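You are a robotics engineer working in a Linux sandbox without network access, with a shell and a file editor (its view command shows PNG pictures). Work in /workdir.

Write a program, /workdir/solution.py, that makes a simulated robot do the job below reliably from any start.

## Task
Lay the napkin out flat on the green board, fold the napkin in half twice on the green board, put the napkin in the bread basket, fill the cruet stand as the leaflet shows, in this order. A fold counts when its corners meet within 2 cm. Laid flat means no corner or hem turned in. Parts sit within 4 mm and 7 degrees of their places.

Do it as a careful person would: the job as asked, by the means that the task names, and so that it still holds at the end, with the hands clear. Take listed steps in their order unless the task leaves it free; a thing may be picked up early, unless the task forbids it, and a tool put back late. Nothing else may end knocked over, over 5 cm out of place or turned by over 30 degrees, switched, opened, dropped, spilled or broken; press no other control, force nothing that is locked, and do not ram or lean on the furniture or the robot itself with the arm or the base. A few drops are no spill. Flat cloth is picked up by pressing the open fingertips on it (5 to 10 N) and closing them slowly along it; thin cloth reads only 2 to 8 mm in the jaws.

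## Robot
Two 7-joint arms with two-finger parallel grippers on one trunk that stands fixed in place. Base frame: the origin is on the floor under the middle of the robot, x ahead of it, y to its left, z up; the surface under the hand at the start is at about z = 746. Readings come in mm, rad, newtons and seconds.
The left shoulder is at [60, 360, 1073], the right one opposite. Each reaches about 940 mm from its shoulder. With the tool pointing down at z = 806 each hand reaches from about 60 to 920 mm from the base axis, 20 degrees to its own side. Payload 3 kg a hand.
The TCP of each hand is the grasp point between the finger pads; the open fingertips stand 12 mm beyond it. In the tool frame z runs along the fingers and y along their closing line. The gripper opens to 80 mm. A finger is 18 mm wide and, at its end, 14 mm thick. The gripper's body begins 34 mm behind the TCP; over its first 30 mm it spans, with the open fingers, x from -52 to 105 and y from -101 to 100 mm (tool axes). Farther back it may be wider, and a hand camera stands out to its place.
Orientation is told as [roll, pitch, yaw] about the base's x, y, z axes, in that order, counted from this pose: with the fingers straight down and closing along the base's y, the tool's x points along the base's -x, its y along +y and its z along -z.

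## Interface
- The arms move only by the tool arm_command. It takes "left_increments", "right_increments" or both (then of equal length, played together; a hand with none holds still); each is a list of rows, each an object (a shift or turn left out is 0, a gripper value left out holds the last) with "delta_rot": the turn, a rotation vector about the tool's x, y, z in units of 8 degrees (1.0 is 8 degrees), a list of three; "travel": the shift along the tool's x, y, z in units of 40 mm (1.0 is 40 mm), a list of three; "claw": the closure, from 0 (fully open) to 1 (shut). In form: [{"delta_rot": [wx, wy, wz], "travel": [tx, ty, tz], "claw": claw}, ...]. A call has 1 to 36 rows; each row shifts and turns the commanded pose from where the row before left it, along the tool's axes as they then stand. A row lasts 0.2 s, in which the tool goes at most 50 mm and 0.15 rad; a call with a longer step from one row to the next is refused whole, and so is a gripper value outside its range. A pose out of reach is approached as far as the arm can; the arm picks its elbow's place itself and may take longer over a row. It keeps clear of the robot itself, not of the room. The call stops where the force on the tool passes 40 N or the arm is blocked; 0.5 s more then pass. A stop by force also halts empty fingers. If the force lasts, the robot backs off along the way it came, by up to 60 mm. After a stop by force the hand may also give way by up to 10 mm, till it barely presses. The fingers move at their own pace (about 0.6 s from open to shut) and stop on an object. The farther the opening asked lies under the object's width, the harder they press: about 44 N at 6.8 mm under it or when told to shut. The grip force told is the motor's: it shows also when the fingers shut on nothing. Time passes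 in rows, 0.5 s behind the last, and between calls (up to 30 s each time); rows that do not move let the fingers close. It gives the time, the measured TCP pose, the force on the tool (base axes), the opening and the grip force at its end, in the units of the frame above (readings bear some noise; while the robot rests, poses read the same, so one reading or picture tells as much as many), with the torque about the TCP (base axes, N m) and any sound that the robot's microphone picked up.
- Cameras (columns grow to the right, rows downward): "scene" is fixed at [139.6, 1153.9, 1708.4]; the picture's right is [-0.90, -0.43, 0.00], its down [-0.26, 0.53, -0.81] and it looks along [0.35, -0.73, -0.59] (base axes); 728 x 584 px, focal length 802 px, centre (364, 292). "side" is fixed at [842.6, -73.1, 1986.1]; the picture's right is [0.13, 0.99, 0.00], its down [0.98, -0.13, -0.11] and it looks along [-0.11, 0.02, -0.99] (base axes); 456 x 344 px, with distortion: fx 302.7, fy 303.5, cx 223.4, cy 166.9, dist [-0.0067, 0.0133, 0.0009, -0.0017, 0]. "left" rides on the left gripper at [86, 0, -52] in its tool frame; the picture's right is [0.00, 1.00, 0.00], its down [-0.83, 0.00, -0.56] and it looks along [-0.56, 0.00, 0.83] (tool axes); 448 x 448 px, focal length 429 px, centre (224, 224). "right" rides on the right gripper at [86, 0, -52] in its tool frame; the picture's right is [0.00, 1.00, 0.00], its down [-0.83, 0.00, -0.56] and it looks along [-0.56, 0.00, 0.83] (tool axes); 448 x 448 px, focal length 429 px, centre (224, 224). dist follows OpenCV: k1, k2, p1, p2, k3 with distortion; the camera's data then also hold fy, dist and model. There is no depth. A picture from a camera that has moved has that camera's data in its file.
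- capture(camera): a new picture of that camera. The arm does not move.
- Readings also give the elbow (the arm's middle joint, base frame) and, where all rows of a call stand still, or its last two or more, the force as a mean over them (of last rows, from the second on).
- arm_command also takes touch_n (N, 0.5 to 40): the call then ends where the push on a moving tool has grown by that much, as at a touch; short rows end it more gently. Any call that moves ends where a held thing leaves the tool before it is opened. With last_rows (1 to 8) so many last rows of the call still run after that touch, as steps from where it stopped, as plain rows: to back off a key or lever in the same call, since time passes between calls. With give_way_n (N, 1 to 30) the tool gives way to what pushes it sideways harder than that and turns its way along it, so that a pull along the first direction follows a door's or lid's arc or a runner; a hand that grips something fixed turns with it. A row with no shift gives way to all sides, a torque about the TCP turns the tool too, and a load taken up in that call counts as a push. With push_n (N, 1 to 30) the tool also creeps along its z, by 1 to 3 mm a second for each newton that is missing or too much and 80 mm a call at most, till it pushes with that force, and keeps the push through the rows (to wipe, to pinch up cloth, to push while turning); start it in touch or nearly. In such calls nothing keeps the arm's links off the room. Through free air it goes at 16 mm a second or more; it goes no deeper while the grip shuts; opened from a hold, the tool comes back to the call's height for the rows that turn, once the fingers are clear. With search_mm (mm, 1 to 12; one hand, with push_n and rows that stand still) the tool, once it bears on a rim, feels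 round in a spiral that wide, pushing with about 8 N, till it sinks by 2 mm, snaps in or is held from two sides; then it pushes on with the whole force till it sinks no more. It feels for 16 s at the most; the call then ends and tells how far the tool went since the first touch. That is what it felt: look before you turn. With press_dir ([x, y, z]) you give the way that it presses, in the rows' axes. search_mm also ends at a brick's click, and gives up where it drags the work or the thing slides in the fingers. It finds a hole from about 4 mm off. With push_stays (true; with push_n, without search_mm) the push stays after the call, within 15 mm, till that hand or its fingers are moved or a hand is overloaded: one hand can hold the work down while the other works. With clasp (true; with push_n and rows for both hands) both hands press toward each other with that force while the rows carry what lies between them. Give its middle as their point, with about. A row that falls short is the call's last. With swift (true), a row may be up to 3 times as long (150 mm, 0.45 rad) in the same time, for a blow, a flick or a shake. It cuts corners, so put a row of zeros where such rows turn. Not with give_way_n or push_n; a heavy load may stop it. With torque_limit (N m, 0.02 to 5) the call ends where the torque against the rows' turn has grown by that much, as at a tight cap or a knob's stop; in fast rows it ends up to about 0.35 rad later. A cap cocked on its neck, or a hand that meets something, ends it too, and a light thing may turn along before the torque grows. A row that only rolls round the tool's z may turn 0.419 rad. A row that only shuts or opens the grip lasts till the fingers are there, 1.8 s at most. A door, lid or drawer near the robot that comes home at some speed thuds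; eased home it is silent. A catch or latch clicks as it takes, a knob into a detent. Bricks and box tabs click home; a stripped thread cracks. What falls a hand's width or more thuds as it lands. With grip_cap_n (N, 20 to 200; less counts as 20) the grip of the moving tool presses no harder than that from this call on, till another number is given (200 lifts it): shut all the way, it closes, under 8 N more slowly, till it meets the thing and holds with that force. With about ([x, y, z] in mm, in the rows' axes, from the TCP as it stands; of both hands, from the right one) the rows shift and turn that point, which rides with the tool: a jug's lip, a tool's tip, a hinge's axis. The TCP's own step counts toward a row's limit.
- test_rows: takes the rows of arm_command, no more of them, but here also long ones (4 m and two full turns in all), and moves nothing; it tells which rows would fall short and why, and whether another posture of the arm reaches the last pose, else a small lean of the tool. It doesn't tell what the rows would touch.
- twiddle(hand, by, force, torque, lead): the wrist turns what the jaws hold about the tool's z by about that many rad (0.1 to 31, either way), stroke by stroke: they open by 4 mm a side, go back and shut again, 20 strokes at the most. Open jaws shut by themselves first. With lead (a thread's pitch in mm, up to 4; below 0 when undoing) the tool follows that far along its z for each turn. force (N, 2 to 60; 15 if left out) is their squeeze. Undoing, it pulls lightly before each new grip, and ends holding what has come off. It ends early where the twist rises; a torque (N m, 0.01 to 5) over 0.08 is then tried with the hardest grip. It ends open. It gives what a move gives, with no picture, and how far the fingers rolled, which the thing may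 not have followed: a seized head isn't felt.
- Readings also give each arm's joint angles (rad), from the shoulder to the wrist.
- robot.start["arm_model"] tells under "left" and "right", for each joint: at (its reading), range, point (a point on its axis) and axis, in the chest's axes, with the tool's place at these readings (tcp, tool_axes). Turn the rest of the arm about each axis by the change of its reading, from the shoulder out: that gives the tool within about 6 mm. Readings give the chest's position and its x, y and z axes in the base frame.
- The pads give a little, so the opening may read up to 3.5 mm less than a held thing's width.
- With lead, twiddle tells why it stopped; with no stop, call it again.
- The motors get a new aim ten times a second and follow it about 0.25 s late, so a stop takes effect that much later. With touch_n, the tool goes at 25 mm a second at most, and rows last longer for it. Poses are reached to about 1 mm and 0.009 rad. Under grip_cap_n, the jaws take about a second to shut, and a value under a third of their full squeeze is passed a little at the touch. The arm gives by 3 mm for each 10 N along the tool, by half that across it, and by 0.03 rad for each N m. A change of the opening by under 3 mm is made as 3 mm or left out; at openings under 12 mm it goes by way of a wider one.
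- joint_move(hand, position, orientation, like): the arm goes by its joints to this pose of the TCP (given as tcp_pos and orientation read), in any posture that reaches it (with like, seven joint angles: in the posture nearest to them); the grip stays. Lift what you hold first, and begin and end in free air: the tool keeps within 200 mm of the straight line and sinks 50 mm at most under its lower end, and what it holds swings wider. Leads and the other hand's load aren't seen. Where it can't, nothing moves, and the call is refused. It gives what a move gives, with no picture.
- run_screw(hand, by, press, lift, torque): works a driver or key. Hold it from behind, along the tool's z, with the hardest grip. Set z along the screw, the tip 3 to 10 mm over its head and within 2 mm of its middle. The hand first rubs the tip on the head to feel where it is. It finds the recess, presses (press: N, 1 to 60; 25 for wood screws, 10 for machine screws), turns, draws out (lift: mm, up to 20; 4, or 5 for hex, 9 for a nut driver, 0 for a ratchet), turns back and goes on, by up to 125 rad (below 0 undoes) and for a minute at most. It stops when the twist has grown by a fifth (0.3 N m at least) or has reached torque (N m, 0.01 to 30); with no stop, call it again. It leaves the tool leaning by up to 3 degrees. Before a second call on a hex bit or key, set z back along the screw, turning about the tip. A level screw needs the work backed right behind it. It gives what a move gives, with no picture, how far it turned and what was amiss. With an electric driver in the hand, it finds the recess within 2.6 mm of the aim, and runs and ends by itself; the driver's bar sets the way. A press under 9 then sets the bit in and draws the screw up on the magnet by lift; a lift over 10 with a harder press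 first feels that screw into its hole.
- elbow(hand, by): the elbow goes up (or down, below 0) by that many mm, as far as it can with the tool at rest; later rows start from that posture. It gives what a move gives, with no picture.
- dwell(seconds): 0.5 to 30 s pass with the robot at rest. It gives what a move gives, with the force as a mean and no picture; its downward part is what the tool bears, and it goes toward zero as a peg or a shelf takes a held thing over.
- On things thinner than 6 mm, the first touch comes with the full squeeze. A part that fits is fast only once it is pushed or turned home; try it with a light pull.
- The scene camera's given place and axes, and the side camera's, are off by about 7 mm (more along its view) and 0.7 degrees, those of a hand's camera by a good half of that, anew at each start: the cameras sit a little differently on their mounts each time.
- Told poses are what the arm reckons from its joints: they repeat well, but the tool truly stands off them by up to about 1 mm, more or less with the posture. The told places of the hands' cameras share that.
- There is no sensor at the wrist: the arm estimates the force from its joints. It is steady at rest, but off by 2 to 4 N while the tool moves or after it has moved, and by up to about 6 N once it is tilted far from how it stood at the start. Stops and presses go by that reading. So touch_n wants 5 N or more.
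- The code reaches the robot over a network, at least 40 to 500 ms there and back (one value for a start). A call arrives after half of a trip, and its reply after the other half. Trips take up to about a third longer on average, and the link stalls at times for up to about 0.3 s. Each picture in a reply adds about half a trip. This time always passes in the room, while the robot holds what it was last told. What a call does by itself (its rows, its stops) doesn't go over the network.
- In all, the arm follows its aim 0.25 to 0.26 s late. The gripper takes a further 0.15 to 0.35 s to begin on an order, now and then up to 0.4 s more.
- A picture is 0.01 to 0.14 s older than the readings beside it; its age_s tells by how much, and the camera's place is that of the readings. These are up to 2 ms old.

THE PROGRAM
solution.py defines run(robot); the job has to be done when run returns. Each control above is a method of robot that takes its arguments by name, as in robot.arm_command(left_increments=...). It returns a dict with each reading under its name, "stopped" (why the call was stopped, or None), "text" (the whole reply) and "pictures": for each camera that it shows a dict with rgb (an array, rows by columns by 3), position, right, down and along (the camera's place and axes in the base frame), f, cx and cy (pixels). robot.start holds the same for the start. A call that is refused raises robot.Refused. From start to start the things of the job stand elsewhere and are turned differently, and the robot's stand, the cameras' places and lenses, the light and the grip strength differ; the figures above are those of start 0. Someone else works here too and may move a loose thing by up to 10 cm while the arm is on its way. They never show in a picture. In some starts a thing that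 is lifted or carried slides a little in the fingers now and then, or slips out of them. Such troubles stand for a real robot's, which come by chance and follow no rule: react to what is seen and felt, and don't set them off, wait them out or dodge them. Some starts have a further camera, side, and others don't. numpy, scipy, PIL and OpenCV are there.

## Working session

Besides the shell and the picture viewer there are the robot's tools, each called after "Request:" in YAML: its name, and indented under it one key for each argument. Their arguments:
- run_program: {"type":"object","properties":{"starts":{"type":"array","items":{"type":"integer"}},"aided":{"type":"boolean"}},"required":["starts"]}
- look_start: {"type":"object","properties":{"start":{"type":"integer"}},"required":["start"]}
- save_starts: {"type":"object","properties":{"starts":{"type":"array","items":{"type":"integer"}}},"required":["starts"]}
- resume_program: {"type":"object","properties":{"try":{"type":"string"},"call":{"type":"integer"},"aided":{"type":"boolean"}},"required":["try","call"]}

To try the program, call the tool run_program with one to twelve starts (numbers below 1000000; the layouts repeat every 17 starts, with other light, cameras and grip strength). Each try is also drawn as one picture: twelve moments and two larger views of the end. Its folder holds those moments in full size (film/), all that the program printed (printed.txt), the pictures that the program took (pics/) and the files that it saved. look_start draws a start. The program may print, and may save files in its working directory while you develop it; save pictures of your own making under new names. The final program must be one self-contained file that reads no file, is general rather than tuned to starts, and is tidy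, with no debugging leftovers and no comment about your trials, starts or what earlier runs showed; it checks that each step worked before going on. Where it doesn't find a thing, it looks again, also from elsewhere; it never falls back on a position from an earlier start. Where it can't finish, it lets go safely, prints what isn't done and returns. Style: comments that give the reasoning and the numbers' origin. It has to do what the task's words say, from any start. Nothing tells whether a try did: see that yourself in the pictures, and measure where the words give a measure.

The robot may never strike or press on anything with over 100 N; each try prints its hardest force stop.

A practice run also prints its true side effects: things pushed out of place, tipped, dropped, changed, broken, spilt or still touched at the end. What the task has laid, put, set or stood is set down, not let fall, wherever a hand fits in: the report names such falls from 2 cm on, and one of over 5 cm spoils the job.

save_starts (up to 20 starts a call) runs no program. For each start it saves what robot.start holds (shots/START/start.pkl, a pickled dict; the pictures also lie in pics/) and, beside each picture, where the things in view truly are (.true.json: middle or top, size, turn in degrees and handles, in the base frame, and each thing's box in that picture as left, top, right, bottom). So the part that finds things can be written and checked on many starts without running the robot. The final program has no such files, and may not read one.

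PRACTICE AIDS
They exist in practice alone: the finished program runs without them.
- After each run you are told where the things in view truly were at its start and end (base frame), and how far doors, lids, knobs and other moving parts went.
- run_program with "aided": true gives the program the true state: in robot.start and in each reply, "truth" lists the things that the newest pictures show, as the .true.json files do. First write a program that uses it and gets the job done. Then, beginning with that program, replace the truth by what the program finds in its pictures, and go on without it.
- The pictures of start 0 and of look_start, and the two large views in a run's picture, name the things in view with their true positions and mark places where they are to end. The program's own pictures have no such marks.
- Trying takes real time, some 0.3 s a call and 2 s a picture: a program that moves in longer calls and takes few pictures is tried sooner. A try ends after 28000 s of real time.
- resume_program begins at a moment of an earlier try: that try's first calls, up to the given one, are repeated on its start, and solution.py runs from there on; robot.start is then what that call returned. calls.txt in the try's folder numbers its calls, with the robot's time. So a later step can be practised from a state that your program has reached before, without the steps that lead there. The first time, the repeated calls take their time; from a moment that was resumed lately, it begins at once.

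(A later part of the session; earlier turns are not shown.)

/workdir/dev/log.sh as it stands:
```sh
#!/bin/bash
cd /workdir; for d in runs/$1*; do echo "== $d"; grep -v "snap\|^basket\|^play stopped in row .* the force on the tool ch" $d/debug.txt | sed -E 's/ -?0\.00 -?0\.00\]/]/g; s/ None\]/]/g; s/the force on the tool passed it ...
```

View /workdir/view/a.png

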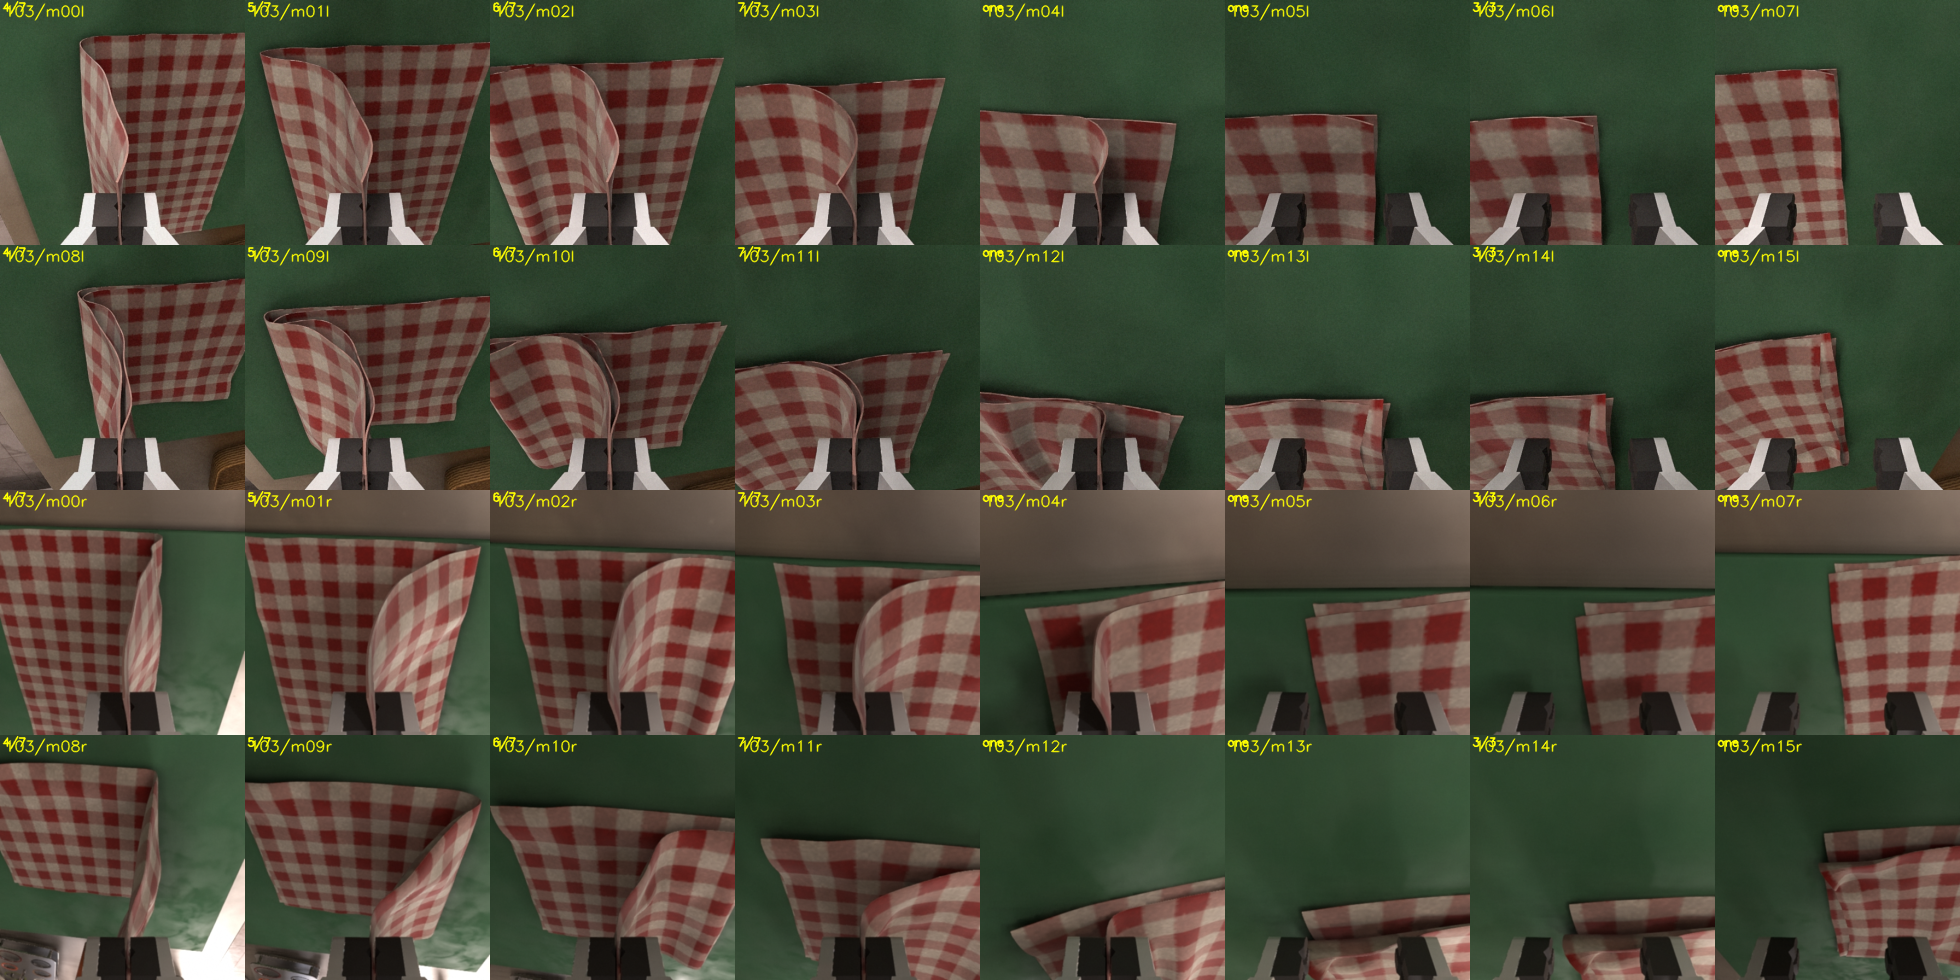

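```bash
cd /workdir; for s in 109 102; do echo == $s; grep "^t \|^pinch\|^catch\|width\|^lay\|^play\|   true 0\|!!" runs/103_start$s/debug.txt | sed -E 's/ yaw .* \[.*\] / thick /; s/   true 0 [0-9]+/   /' | awk '/width/{printf " w%s",$2;next}{printf "\n%s",$0}' | cut -c1-120 | sed -n "$([ $s = 109 ] && echo 1,70 || echo 13,48)p"; done
```

```text
== 109

t 106 area 0.30 
pinch [565 -476 754 77 0.00 0.00] [20.0] 11.9
    [[456 -8.0 998] [526 -13.0 1029] [592 -11.0 1212] [531 -60 1168]]
catch True hang 320 thick 62 w0.00
    [[536 -61 965] [580 24.0 999] [574 -59 1226] [561 -36 1138]]
catch True hang 357 thick 56 w1.60
lay 287 -1 {left:[816 83 774 -90 5.4 -9.3] right:[650 -204 774 90 -20.0 -0.03]}
t 239 area 0.51 
pinch [732 59 760 -68 2.55 1.59] [22.1] 0.00
play None {'right'} {right:[734 58 805 -68 0.61 3.6]}
t 271 area 0.53 
pinch [645 -89 760 0.00 0.00 0.00] [71] 2.40
    [[508 -60 1068] [537 -13.0 1028] [556 33 1118] [568 -23.0 1233]]
catch True hang 293 thick 52 w1.90
    [[607 5.0 1041] [572 12.0 1313] [595 -28.0 1072] [522 17.0 992]]
catch True hang 365 thick 49 w1.60
    [[534 40 968] [499 31 936] [593 3.0 1148] [604 3.0 1220]]
catch True hang 389 thick 23.0 w1.90
    [[505 -7.0 1007] [563 8.0 1317] [514 -4.0 1048] [510 17.0 898]]
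catch True hang 389 thick 44 w1.90
    [[570 -16.0 1005] [501 47 934] [602 -13.0 1130] [583 -20.0 1271]]
catch True hang 377 thick 33 w1.90
lay 364 -1 {left:[756 83 774 -90 -11.6 -3.4] right:[756 -281 774 90 -20.0 -0.03]}
  !! 279 row 26 (right hand): the force on the tool passed its limit at 40 N  [] sw [-9 -16]
play stopped in row 26 (right hand): the force on the tool passed set() {left:[750 82 776 -90 -12.6 -2.98] right:[752 -2
t 575 area 0.55 
t 598 area 0.58 
t 639 area 0.57 
pinch [604 -194 760 92 0.00 0.00] [21.9] 2.20
    [[573 -16.0 1163] [482 27.0 992] [490 -2.00 989] [553 -7.0 1165]]
catch True hang 327 thick 80 w3.0
lay 264 -1 {left:[816 83 774 -90 5.4 -9.3] right:[663 -182 774 90 -20.0 -0.03]}
t 729 area 0.36 
pinch [672 -20.5 760 -54 0.00 0.00] [21.2] 2.20
    [[591 9.0 1226] [565 -31 1114] [579 3.0 1129] [578 14.0 1208]]
catch True hang 234 thick 63 w11.9
    [[507 -55 1026] [550 2.00 1301] [560 28.0 1222] [538 15.0 982]]
catch True hang 341 thick 89 w1.90
    [[609 4.0 1038] [505 48 903] [594 60 1063] [572 -1.00 1333]]
catch False hang 408 thick 100 w2.40
lay 283 -1 {left:[816 83 774 -90 5.4 -9.3] right:[816 -200 774 90 -2.39 3.7]}
t 946 area 0.31 
pinch [683 -26.9 760 90 0.00 0.00] [72] 14.0
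    [[496 7.0 1130] [557 14.0 1065] [628 -11.0 1148] [542 -55 1254]]
catch True hang 253 thick 40 w1.90
    [[597 -19.0 1090] [576 9.0 1297] [580 40 1023] [498 -51 934]]
catch True hang 393 thick 64 w1.90
    [[587 28.0 1108] [495 6.0 921] [534 5.0 1016] [565 -23.0 1297]]
catch False hang 401 thick 91 w2.20
lay 233 -1 {left:[816 83 774 -90 5.4 -9.3] right:[816 -150 774 90 0.23 5.6]}
t 1146 area 0.74 
lay 188 -1 {left:[816 65 774 -90 5.2 -9.8] right:[816 -123 774 91 2.90 7.1]}
play no clear way [{left:[451 64 1109 -90 -0.00 -0.00] right:[451 -124 1109 91 -0.00 -0.00]} {left:[466 65 1084 -90 -0.0
== 102
t 363 area 0.95 [[331 329 312 328] [[0.26 0.75 2.22 0.87] 3.3]]
lay 262 -1 {left:[766 132 774 -90 -11.4 -2.79] right:[767 -130 774 90 -11.4 2.76]}
t 424 area 1.00 [[334 330 334 332] [[1.07 0.37 2.83 1.08] 1.98]]
t 561 area 0.26 
pinch [637 -2.78 760 90 0.00 0.00] [71] 2.40
    [[542 46 1216] [553 8.0 1185] [489 13.0 1061] [484 25.0 1068]]
catch True hang 262 thick 64 w2.40
    [[554 43 1052] [543 67 1053] [573 12.0 1323] [569 -3.0 1345]]
catch True hang 320 thick 97 w2.80
    [[582 16.0 1221] [572 1.00 1219] [496 -29.0 1014] [471 -7.0 1015]]
catch True hang 308 thick 75 w2.40
    [[580 26.0 1022] [582 43 1043] [560 7.0 1343] [559 6.0 1312]]
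catch True hang 329 thick 61 w2.40
    [[560 -41 1214] [554 -39 1196] [492 -6.0 991] [503 43 999]]
catch True hang 335 thick 62 w1.60
lay 319 -1 {left:[766 132 774 -90 -11.4 -2.79] right:[767 -187 774 90 -14.2 1.40]}
t 856 area 0.35 
pinch [753 -51 760 187 0.00 0.00] [22.0] 2.00
    [[584 -12.0 1135] [516 1.00 1157] [591 15.0 1120] [582 -10.0 1129]]
catch True hang 201 thick 93 w2.40
    [[557 8.0 1311] [571 73 1086] [571 14.0 1295] [562 9.0 1313]]
catch True hang 259 thick 56 w2.00
    [[486 2.00 1056] [532 -12.0 1276] [485 69 1065] [540 -42 936]]
catch True hang 385 thick 39 w1.60
    [[609 -76 1081] [470 -45 902] [547 -12.0 1014] [565 9.0 1309]]
catch False hang 417 thick 73 w1.60
lay 237 -1 {left:[766 132 774 -90 -11.4 -2.79] right:[767 -105 774 90 -8.7 4.0]}
t 1100 area 0.94 [[329 332 326 314] [[5.5 4.0 40 2.83] 3.9]]
t 1126 area 0.96 [[332 327 335 320] [[2.85 6.0 2.34 37] 3.2]]
lay 257 1 {left:[476 132 774 -90 20.0 0.03] right:[477 -125 774 90 20.0 0.03]}
```

```bash
cd /workdir; wc -l src/*; cat src/h_then_fold.py
```

```text
     6 src/0_head.txt
   166 src/a_motion.py
   140 src/b_camera.py
    85 src/c_body.py
   161 src/d_room.py
   192 src/e_survey.py
   116 src/f_napkin.py
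    77 src/f_shape.py
   302 src/g_handle.py
   224 src/h_spread.py
   219 src/h_then_fold.py
   182 src/i_parts.py
   299 src/j_cruet.py
    28 src/z_main.py
  2197 total


# ----------------------------------------------------------------------------- folding and serving

EVEN = 0.9              # the checks of one wavy layer stretch by up to 0.6, those under a flap's edge by 3 and more
ATTEMPTS = 12
# The hands rise on a bow round the fold line, a little inside the cloth's length so that the lower half stays put.
# They come down on a straight line: a bow would roll the fold too far, and it does not roll back.
FOLDING = ((-0.97, 0.26, 22), (-0.79, 0.56, 20), (-0.48, 0.82, 14), (-0.08, 0.9, 8), (0.2, 0.7, 8), (0.45, 0.47, 8), (0.65, 0.28, 8))
SHORT = (4, 10)
STROKE = (((-12, 16), (-12, 26), (9, 14)), ((-12, 16), (-12, 26), (9, 17)))


def is_folded(napkin, before):
    """Whether the outline is half of the one before, which is given by its left, near, right and far side.

    A layer that misses by 17 mm along the fold's way makes the outline longer by half of that, and wider by all of it if across."""
    sides, (corners, along) = napkin.sides(), napkin.dents()
    longer, wider = sides[::2] - before[::2] / 2, sides[1::2] - before[1::2].max()
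    if np.abs(longer).max() < 40:
        debug("folded?", longer, wider, corners, along, napkin.unevenness())
    return (along < 12 and corners.max() < 20 and np.abs(longer).max() < 8.5 and np.abs(wider).max() < 15 and
            napkin.unevenness() < EVEN)


def lies_as(napkin, before):
    """Whether the cloth has kept its shape, but for what droops over the table's edge."""
    return 0.93 < napkin.area / before.area < 1.04 and napkin.dents()[1] < 12


def unbent(quad, lengths):
    """The quad with its near corners where they would lie if they did not droop, given its left and right side."""
    far_left, near_left, near_right, far_right = quad
    return np.array([far_left, far_left + unit(near_left - far_left) * lengths[0],
                     far_right + unit(near_right - far_right) * lengths[1], far_right])


def reach_beyond(napkin, corner, way, outward):
    """How far the cloth reaches beyond a far corner's expected place, along the fold's way and outward."""
    def reach(start, along, lines):
        points = start + np.arange(-30, 22)[:, None, None] * along + lines
        seen = napkin.plan.at(napkin.plan.seen, points).min(0) > 0.5
        return np.percentile(napkin.plan.at(napkin.mask, points).sum(0)[seen], 30) - 30 if seen.any() else 0.0
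    ahead = reach(corner, way, np.arange(-30, -11, 3)[:, None] * outward)
    return np.array([ahead, reach(corner + way * ahead, outward, np.arange(-22, -7, 3)[:, None] * way)])


def reach_of(napkin, corner, way):
    """How far the outline passes a corner along a way."""
    ahead, aside = ((napkin.outline - corner) @ rotation(bearing(way))).T
    return ahead[np.abs(aside) < 30].max(initial=0)


class Folder(Spreader):
    """Each fold takes the near edge at the table's front, with all of its layers, and lays it on the far one."""

    def fold_over(self, napkin, near, far, layers):
        """Take the overhanging hem close to its corners and lay it on the far one. Corners are given by hand."""
        worker = self.worker
        way, width = unit(sum(far[h] - near[h] for h in HANDS)), norm(near["left"] - near["right"])
        # On the strip the hands need all the room there is; its left side is the open one, where the layers may not be flush.
        inset = dict(zip(HANDS, (38, 38) if layers == 1 else (18, 12)))
        starts, ends = ({h: line[h] + (line[other_hand(h)] - line[h]) * inset[h] / width for h in HANDS} for line in (near, far))
        holds = self.scoop({h: self.board.local(xy)[1] for h, xy in starts.items()}, way, 2.1 + 0.75 * layers, layers == 2)
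        if holds is None:
            return
        # What lies in the jaws reaches beyond the fingertips' place once it is let go.
        tails, wider = {h: self.overhang(xy) - 1 for h, xy in starts.items()}, 6 * (layers - 1)

        def arc(hand, along, high, tilt):
            """A place beyond the fold line and above the board, given in lengths of the free upper half."""
            half = (ends[hand] - starts[hand]) / 2
            free = norm(half) - tails[hand] - 6
            return holds[hand].at(starts[hand] + half + unit(half) * (6 + along * free), BOARD_Z + 10 + high * free, tilt, 0,
                                  wider * min(1 + along, 1))
        bow = [{h: arc(h, *station) for h in HANDS} for station in FOLDING]
        self.place = np.mean([ends[h] * 0.6 + starts[h] * 0.4 for h in HANDS], 0)
        if not self.carry(bow, 18):
            # Laid back the way it came, the cloth is likely to be ready for another try.
            passed = np.argmin([norm((station["right"] - worker.aim["right"])[:3]) for station in bow])
            worker.move({h: [station[h] for station in bow[:passed][::-1]] + path for h, path in self.at_edge(holds, (0, 14, 20, 0)).items()}, 18)
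            return self.leave_edge(holds)
        # From here each camera sees a far corner. What the closing jaws have drawn in is missing there and is added to the tail.
        across = rotation(90) @ way
        moved = {h: reach_beyond(Napkin(worker.picture(h), self.board), far[h], way, across * OUTWARD[h]) -
                 reach_beyond(napkin, far[h], way, across * OUTWARD[h]) for h in HANDS}
        aside = np.clip((moved["left"][1] - moved["right"][1]) / 3, -8, 8) * across
        goals = {h: ends[h] + aside + way * (np.clip(1.5 * moved[h][0], -24, 6) - tails[h] - SHORT[layers - 1]) for h in HANDS}
        debug("moved", moved, tails, far)
        debug("  true", truly())
        if self.carry([{h: holds[h].at(goals[h], BOARD_Z + 14, -10, 0, wider) for h in HANDS}], 8) or worker.held:
            worker.move({h: holds[h].at(goals[h], BOARD_Z + 15, -1, 36, wider) for h in HANDS}, 5, [0, 36])
            worker.grip(HANDS, [36] * 2)
            worker.held.clear()
            # A hem that still leans on the near finger would rise with it. So that one draws back, then strokes the hem over.
            # It goes no farther, or it would draw the top layer along by that hem.
            debug("  opened", truly())
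            stroke = STROKE[layers - 1]
            worker.move({h: [holds[h].at(goals[h] + way * ahead, BOARD_Z + high, 2, 36, wider) for ahead, high in stroke] for h in HANDS}, 6)
            if layers == 2:
                # On the open side the top layer may have stayed back in a wave, which is brushed out toward the hem.
                debug("  stroked", truly())
                brush = ((5, 30), (-45, 28), (-38, 10), (10, 9))
                worker.move({"left": [holds["left"].at(goals["left"] + way * ahead, BOARD_Z + high, 10, 36, wider) for ahead, high in brush]}, 8)
        worker.move(self.apart({h: raised(worker.aim[h], 50) for h in HANDS}), 20)

    def fold(self, whole, layers):
        """Fold the flat napkin, or the strip that comes of it, in half. Returns the result, or None if it must be laid flat anew."""
        def ordered(napkin):
            # The strip's open side is the long one that faces away from the robot; it is turned to the left.
            longest = np.argsort(napkin.sides())[2:] if layers == 2 else [0]
            first = max(longest, key=lambda i: (napkin.quad[i] + napkin.quad[i - 3]) @ heading(self.board.yaw + 45))
            return np.roll(napkin.quad, -first, 0), np.roll(napkin.sides(), -first)

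        # The left hand's camera must keep off the bottles; the narrow strip is best taken midway between the shoulders.
        v, leeway = (-37, 10) if layers == 1 else (np.clip(-self.board.centre[1], -95, 25), 15)
        # One layer droops more than two, which may not be flush besides.
        overhang = OVERHANG + (0, 3)[layers - 1]
        napkin, (_, sides), failures, failed, slides = whole, ordered(whole), 0, False, 0
        for _ in range(16):
            shown = ordered(napkin)[0]
            far_left, near_left, near_right, far_right = quad = unbent(shown, sides[::2])
            hem, middle, over = (near_left + near_right) / 2, quad.mean(0), self.overhang([near_left, near_right])
            turn = wrap(self.board.yaw + 90 - bearing(near_left - near_right))
            debug("hem", over, self.board.local(hem), turn, "shown", self.overhang(shown[1:3]))
            if failed and (over - self.overhang(shown[1:3])).max() < 5 and over.max() < 21:
                # A hem that was missed though it stands out stiffly has to reach farther.
                overhang, failed = over.mean() + 6, False
            # Small slides only stretch the cloth, so each one makes the aim less strict.
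            if not failed and np.abs(over - overhang).max() < 3 + slides and abs(self.board.local(hem)[1] - v) < leeway + slides:
                far = {"left": far_left, "right": far_right}
                self.fold_over(napkin, {"left": near_left, "right": near_right}, far, layers)
                failures, failed, slides = failures + 1, True, 0
            elif failed and layers == 1 and failures >= 2:
                # After two misses, another hem is brought to the front.
                self.centre(napkin, self.board.world((-10, -20)), turn + 90)
                return None
            else:
                if layers == 1:
                    choices = self.pairs(napkin, hem + heading(self.board.yaw - turn) * (215 if failed else 95), self.board.yaw - turn)
                else:
                    choices = [{h: middle + unit(middle - hem) * (ahead - 207 * (h == "left")) for h in HANDS} for ahead in (125, 107, 95)]
                # A hem that has been let fall hangs straight down; drawn back onto the table, it straightens.
                goal, failed, slides = self.on_edge(15 if failed else -overhang - 1.5, v), False, slides + (not failed)
                if not (self.slide(choices, middle, goal + rotation(turn) @ (middle - hem), turn) or
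                        self.centre(napkin, self.board.world((-35, -35)), turn / 4)):
                    return None
            napkin = self.see()
            if failed and is_folded(napkin, sides):
                # The first fold leaves the lower half where it was, so a top half that hides its corners has gone too far.
                beyond = [reach_of(napkin, corner, heading(self.board.yaw)) for corner in far.values()]
                debug("beyond", beyond)
                return napkin if layers == 2 or max(beyond) < 17 else None
            if not lies_as(napkin, whole):
                return None
        return None

    def lower_into_basket(self, length, reach):
        """The packet hangs `length` below the fingertips; laid along a diagonal, its tip lies `reach` beyond the middle."""
        worker, basket, plans = self.worker, self.worker.basket, []
        stations = ((reach - 55, length + 55, 35), (reach - 35, length - 5, 35), (reach - 60, length - 30, 35),
                    (reach - 0.55 * length, 0.62 * length, 30), (reach - 0.85 * length, 0.27 * length, 18), (reach - length + 3, 16, 10))
        # The floor is 57 mm wider than the packet; where the reach is short, it lies toward the near side.
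        for quarter, nearer in itertools.product(range(-2, 2), (0, 9, 18, 27, 40)):
            way, yaw = heading(basket.yaw + 45 + 90 * quarter), basket.yaw + 135 + 90 * quarter
            middle, floor = basket.centre + nearer * unit(SHOULDER["right"][:2] - basket.centre), BASKET_Z + nearer / 3
            leans = [reaching("right", by_tip(middle + way * far, floor + high, yaw, way * tilt, way, 0))[4:] for far, high, tilt in stations]
            path = [by_tip(middle + way * far, floor + high, yaw, lean, way, 0) for (far, high, _), lean in zip(stations, leans)]
            path.append(by_tip(middle + way * (reach - length - 10), floor + 16, yaw, leans[-1] - way * 2, way, 34))
            if reach_left("right", np.array(path)).min() > 6 and worker.clearance(np.array(path), 0).min() > 4:
                plans.append((sum(map(norm, leans)) + abs(yaw - 90) / 10 + 10 * nearer, path))
        debug("basket plans", [plan[0] for plan in plans])
        if not plans:
            raise GiveUp("the hand does not reach into the bread basket")
        over, *down, opened_up = min(plans, key=lambda plan: plan[0])[1]
        if self.play([{"right": over}], 25) and self.play([{"right": p} for p in down], 13):
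            worker.move({"right": opened_up}, 4, [0, 34])
            worker.grip(["right"], [34] * 3)
            worker.held.clear()
            worker.move({"right": reaching("right", raised(worker.aim["right"], 70))}, 15)
        self.place = worker.aim["right"][:2]

    def serve(self, folded):
        """Take the packet by the corner where its four layers end, and lay it in the basket. True once it is seen there."""
        worker, packet, loose = self.worker, folded, heading(self.board.yaw + 45)
        for _ in range(8):
            middle = packet.quad.mean(0)
            tip = max(packet.quad, key=lambda corner: (corner - middle) @ loose)
            turn, reach, loose = wrap(self.board.yaw + 180 - bearing(tip - middle)), norm(tip - middle), -heading(self.board.yaw)
            if abs(turn) < 7 and abs(self.overhang(tip) - 32) < 6:
                v, length = self.board.local(tip)[1], 2 * reach - self.overhang(tip) + 4
                if holds := self.scoop({"right": v}, heading(self.board.yaw), 8):
                    lift = ((5, 44, 15), (50, 134, 10), (110, length + 55, 10))
                    if self.carry([{"right": holds["right"].at(self.on_edge(u, v), BOARD_Z + high, tilt)} for u, high, tilt in lift], 20):
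                        self.lower_into_basket(length, reach + 9)
            else:
                if not self.slide([{"right": middle}], middle, self.on_edge(reach - 32, -60), turn * 1.02):
                    return False
                worker.locate_basket()
            packet = self.see()
            worker.basket = find_basket(packet.plan.view) or worker.basket
            debug("in basket", worker.basket.local(packet.quad.mean(0)), packet.sides(), packet.unevenness())
            if worker.basket.covers(packet.outline, -4).all():
                return np.abs(packet.sides() - SIDE / 2).max() < 22 and packet.unevenness() < EVEN
            if not lies_as(packet, folded):
                return False
        return False

    def fold_and_serve(self):
        """Whatever slips or misses its mark, the napkin is laid flat again and the steps are made anew."""
        try:
            for attempt in range(ATTEMPTS):
                strip = self.fold(self.lay_flat(attempt > 0), 1)
                packet = strip and self.fold(strip, 2)
                if packet and self.serve(packet):
                    return
            raise GiveUp("the napkin does not lie folded in the basket")
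        finally:
            self.let_go()
```

```bash
cd /workdir; cat src/0_head.txt; cat src/a_motion.py
```

```text
"""Lays a napkin flat, folds it twice, puts it in the bread basket, and fills a cruet stand.

All is found with the hand cameras, whose mounts are first fitted to the edges of the green board. The napkin is opened
in the air. To be folded or carried it is slid a little over the table's front edge and taken by its faces. Each step is
checked in a new picture and made again if it has failed. Lengths are in mm and angles in degrees, in the base frame.
"""
import contextlib
import copy
import functools
import itertools
import math

import cv2
import numpy as np
from scipy import ndimage, optimize, signal
from scipy.spatial.transform import Rotation

HANDS = ("left", "right")
OUTWARD = {"left": 1, "right": -1}


class GiveUp(Exception):
    """A step cannot be finished."""


def other_hand(hand):
    return HANDS[hand == "left"]


def unit(v):
    v = np.asarray(v, float)
    return v / max(np.linalg.norm(v), 1e-9)


def heading(degrees):
    return np.array([math.cos(math.radians(degrees)), math.sin(math.radians(degrees))])


def bearing(v):
    return math.degrees(math.atan2(v[1], v[0]))


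def wrap(degrees, period=360.0):
    return (degrees + period / 2) % period - period / 2


def norm(v):
    return float(np.linalg.norm(v))


# ----------------------------------------------------------------------------- poses
# A pose is (x, y, z, yaw, lean_x, lean_y) in mm and degrees. The tool is turned by yaw
# about the vertical and then tipped so that its fingers point along the lean vector.
# Yaw is never wrapped, so a straight blend of two poses stays inside the wrist's range.

TOOL_DOWN = np.diag([-1.0, 1.0, -1.0])


def pose(xy, z, yaw=0.0, lean=(0.0, 0.0)):
    return np.array([xy[0], xy[1], z, yaw, lean[0], lean[1]], float)


def raised(p, dz):
    return p + [0, 0, dz, 0, 0, 0]


def blend(path, at):
    """Poses between the waypoints of a path; whole numbers are the waypoints themselves."""
    return np.column_stack([np.interp(at, np.arange(len(path)), column) for column in np.transpose(path)])


def axes(p):
    """The tool's axes as columns, for one pose or for an array of poses."""
    p = np.asarray(p, float)
    zero = np.zeros_like(p[..., 0])
    tip = Rotation.from_rotvec(np.stack([p[..., 5], -p[..., 4], zero], -1), degrees=True)
    turn = Rotation.from_rotvec(np.stack([zero, zero, p[..., 3]], -1), degrees=True)
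    return (tip * turn).as_matrix() @ TOOL_DOWN


def pose_from(position, tool_axes, near_yaw):
    z = tool_axes[:, 2]
    lean = unit(z[:2]) * math.degrees(math.atan2(norm(z[:2]), -z[2]))
    turn = axes(pose((0, 0), 0, 0, lean)).T @ tool_axes
    yaw = -math.degrees(math.atan2(turn[1, 0], turn[0, 0]))
    return pose(position, position[2], near_yaw + wrap(yaw - near_yaw), lean)


class Arms:
    """Turns waypoints into rows and keeps track of where the hands were sent."""

    def __init__(self, robot):
        self.robot = robot
        self.now = robot.start
        self.aim = {}
        for hand in HANDS:
            shoulder, *_, wrist = self.now[hand + "_joint angles"]
            self.aim[hand] = pose((0, 0), 0, math.degrees(wrist - shoulder) * (1 if hand == "left" else -1))
            self.aim[hand] = self.at(hand)

    def tool_axes(self, hand):
        return Rotation.from_euler("xyz", self.now[hand + "_orientation"]).as_matrix() @ TOOL_DOWN

    def at(self, hand):
        return pose_from(self.now[hand + "_tcp_pos"], self.tool_axes(hand), self.aim[hand][3])

    def width(self, hand):
        return self.now[hand + "_grip_width"]

    def force(self, hand):
        return np.array(self.now[hand + "_ft_force"], float)

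    def send(self, rows, **options):
        self.now = self.robot.arm_command(**{h + "_increments": r for h, r in rows.items()}, **options)
        return self.now["stopped"]

    def resync(self, hand):
        """After a stop the commanded pose is unknown: the arm gives 0.3 mm per N along the tool."""
        self.aim[hand] = raised(self.at(hand), -0.3 * max(self.force(hand)[2], 0.0))

    def move(self, paths, step=45.0, opening=None, **options):
        """Play one waypoint or a list of them for each hand, in step. Returns why it stopped, or None.

        The opening is one value, or a list with one for the start and one for each waypoint."""
        paths = {h: np.vstack([self.aim[h], p]) for h, p in paths.items()}
        legs = np.array([np.diff(p, axis=0) for p in paths.values()])
        turn = np.abs(legs[..., 3]) + np.linalg.norm(legs[..., 4:], axis=-1)
        # A row may turn 8.6 degrees; slow moves turn more slowly too.
        cost = np.maximum(np.linalg.norm(legs[..., :3], axis=-1) / step, turn / min(8.0, 2 + step / 5)).max(0)
        if np.all(np.abs(legs[..., [0, 1, 2, 4, 5]]) < 1e-6) and step >= 45:
            cost = turn.max(0) / 22
        stations = np.r_[0, np.cumsum(np.maximum(cost, 1e-6))]
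        times = np.linspace(0, stations[-1], math.ceil(stations[-1] - 1e-9) + 1)
        # The jaws follow their orders about 0.3 s later than the arm does, so they get them a row and a half sooner.
        claws = [{}] * len(times) if opening is None else [
            {"claw": 1 - w / 80} for w in np.interp(times + 1.5, stations, np.broadcast_to(opening, len(stations)))]
        tracks, rows = {}, {}
        for hand, path in paths.items():
            track = blend(path, np.interp(times, stations, np.arange(len(path))))
            frames = axes(track)
            back = frames[:-1].transpose(0, 2, 1)
            shifts = np.einsum("nij,nj->ni", back, np.diff(track[:, :3], axis=0)) / 40
            turns = Rotation.from_matrix(back @ frames[1:]).as_rotvec(degrees=True) / 8
            tracks[hand] = track
            rows[hand] = [{"travel": s.tolist(), "delta_rot": t.tolist(), **c} for s, t, c in zip(shifts, turns, claws[1:])]
        for first in range(0, len(times) - 1, 36):
            stopped = self.send({h: r[first:first + 36] for h, r in rows.items()}, **options)
            for hand, track in tracks.items():
                self.aim[hand] = track[min(first + 36, len(times) - 1)]
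                miss = self.at(hand) - self.aim[hand]
                if norm(miss[:3]) > 12 or norm(miss[3:]) > 4:
                    stopped = stopped or f"the {hand} hand fell short by {norm(miss[:3]):.0f} mm"
            for hand in tracks:
                miss = self.at(hand) - self.aim[hand]
                if stopped or "push_n" in options:
                    self.resync(hand)
                elif norm(self.force(hand)) < 4.5 and (norm(miss[:3]) > 1.6 or norm(miss[3:]) > 0.8):
                    self.aim[hand] = self.at(hand)
            if stopped:
                return stopped
        return None

    def grip(self, hands, openings, **options):
        """Drive the jaws through a list of openings (mm) with the tools at rest."""
        stopped = self.send({h: [{"claw": 1 - w / 80} for w in openings] for h in hands}, **options)
        if stopped or "push_n" in options:
            for hand in hands:
                self.resync(hand)
        return stopped

    def wait(self, seconds):
        self.now = self.robot.dwell(seconds=seconds)
```

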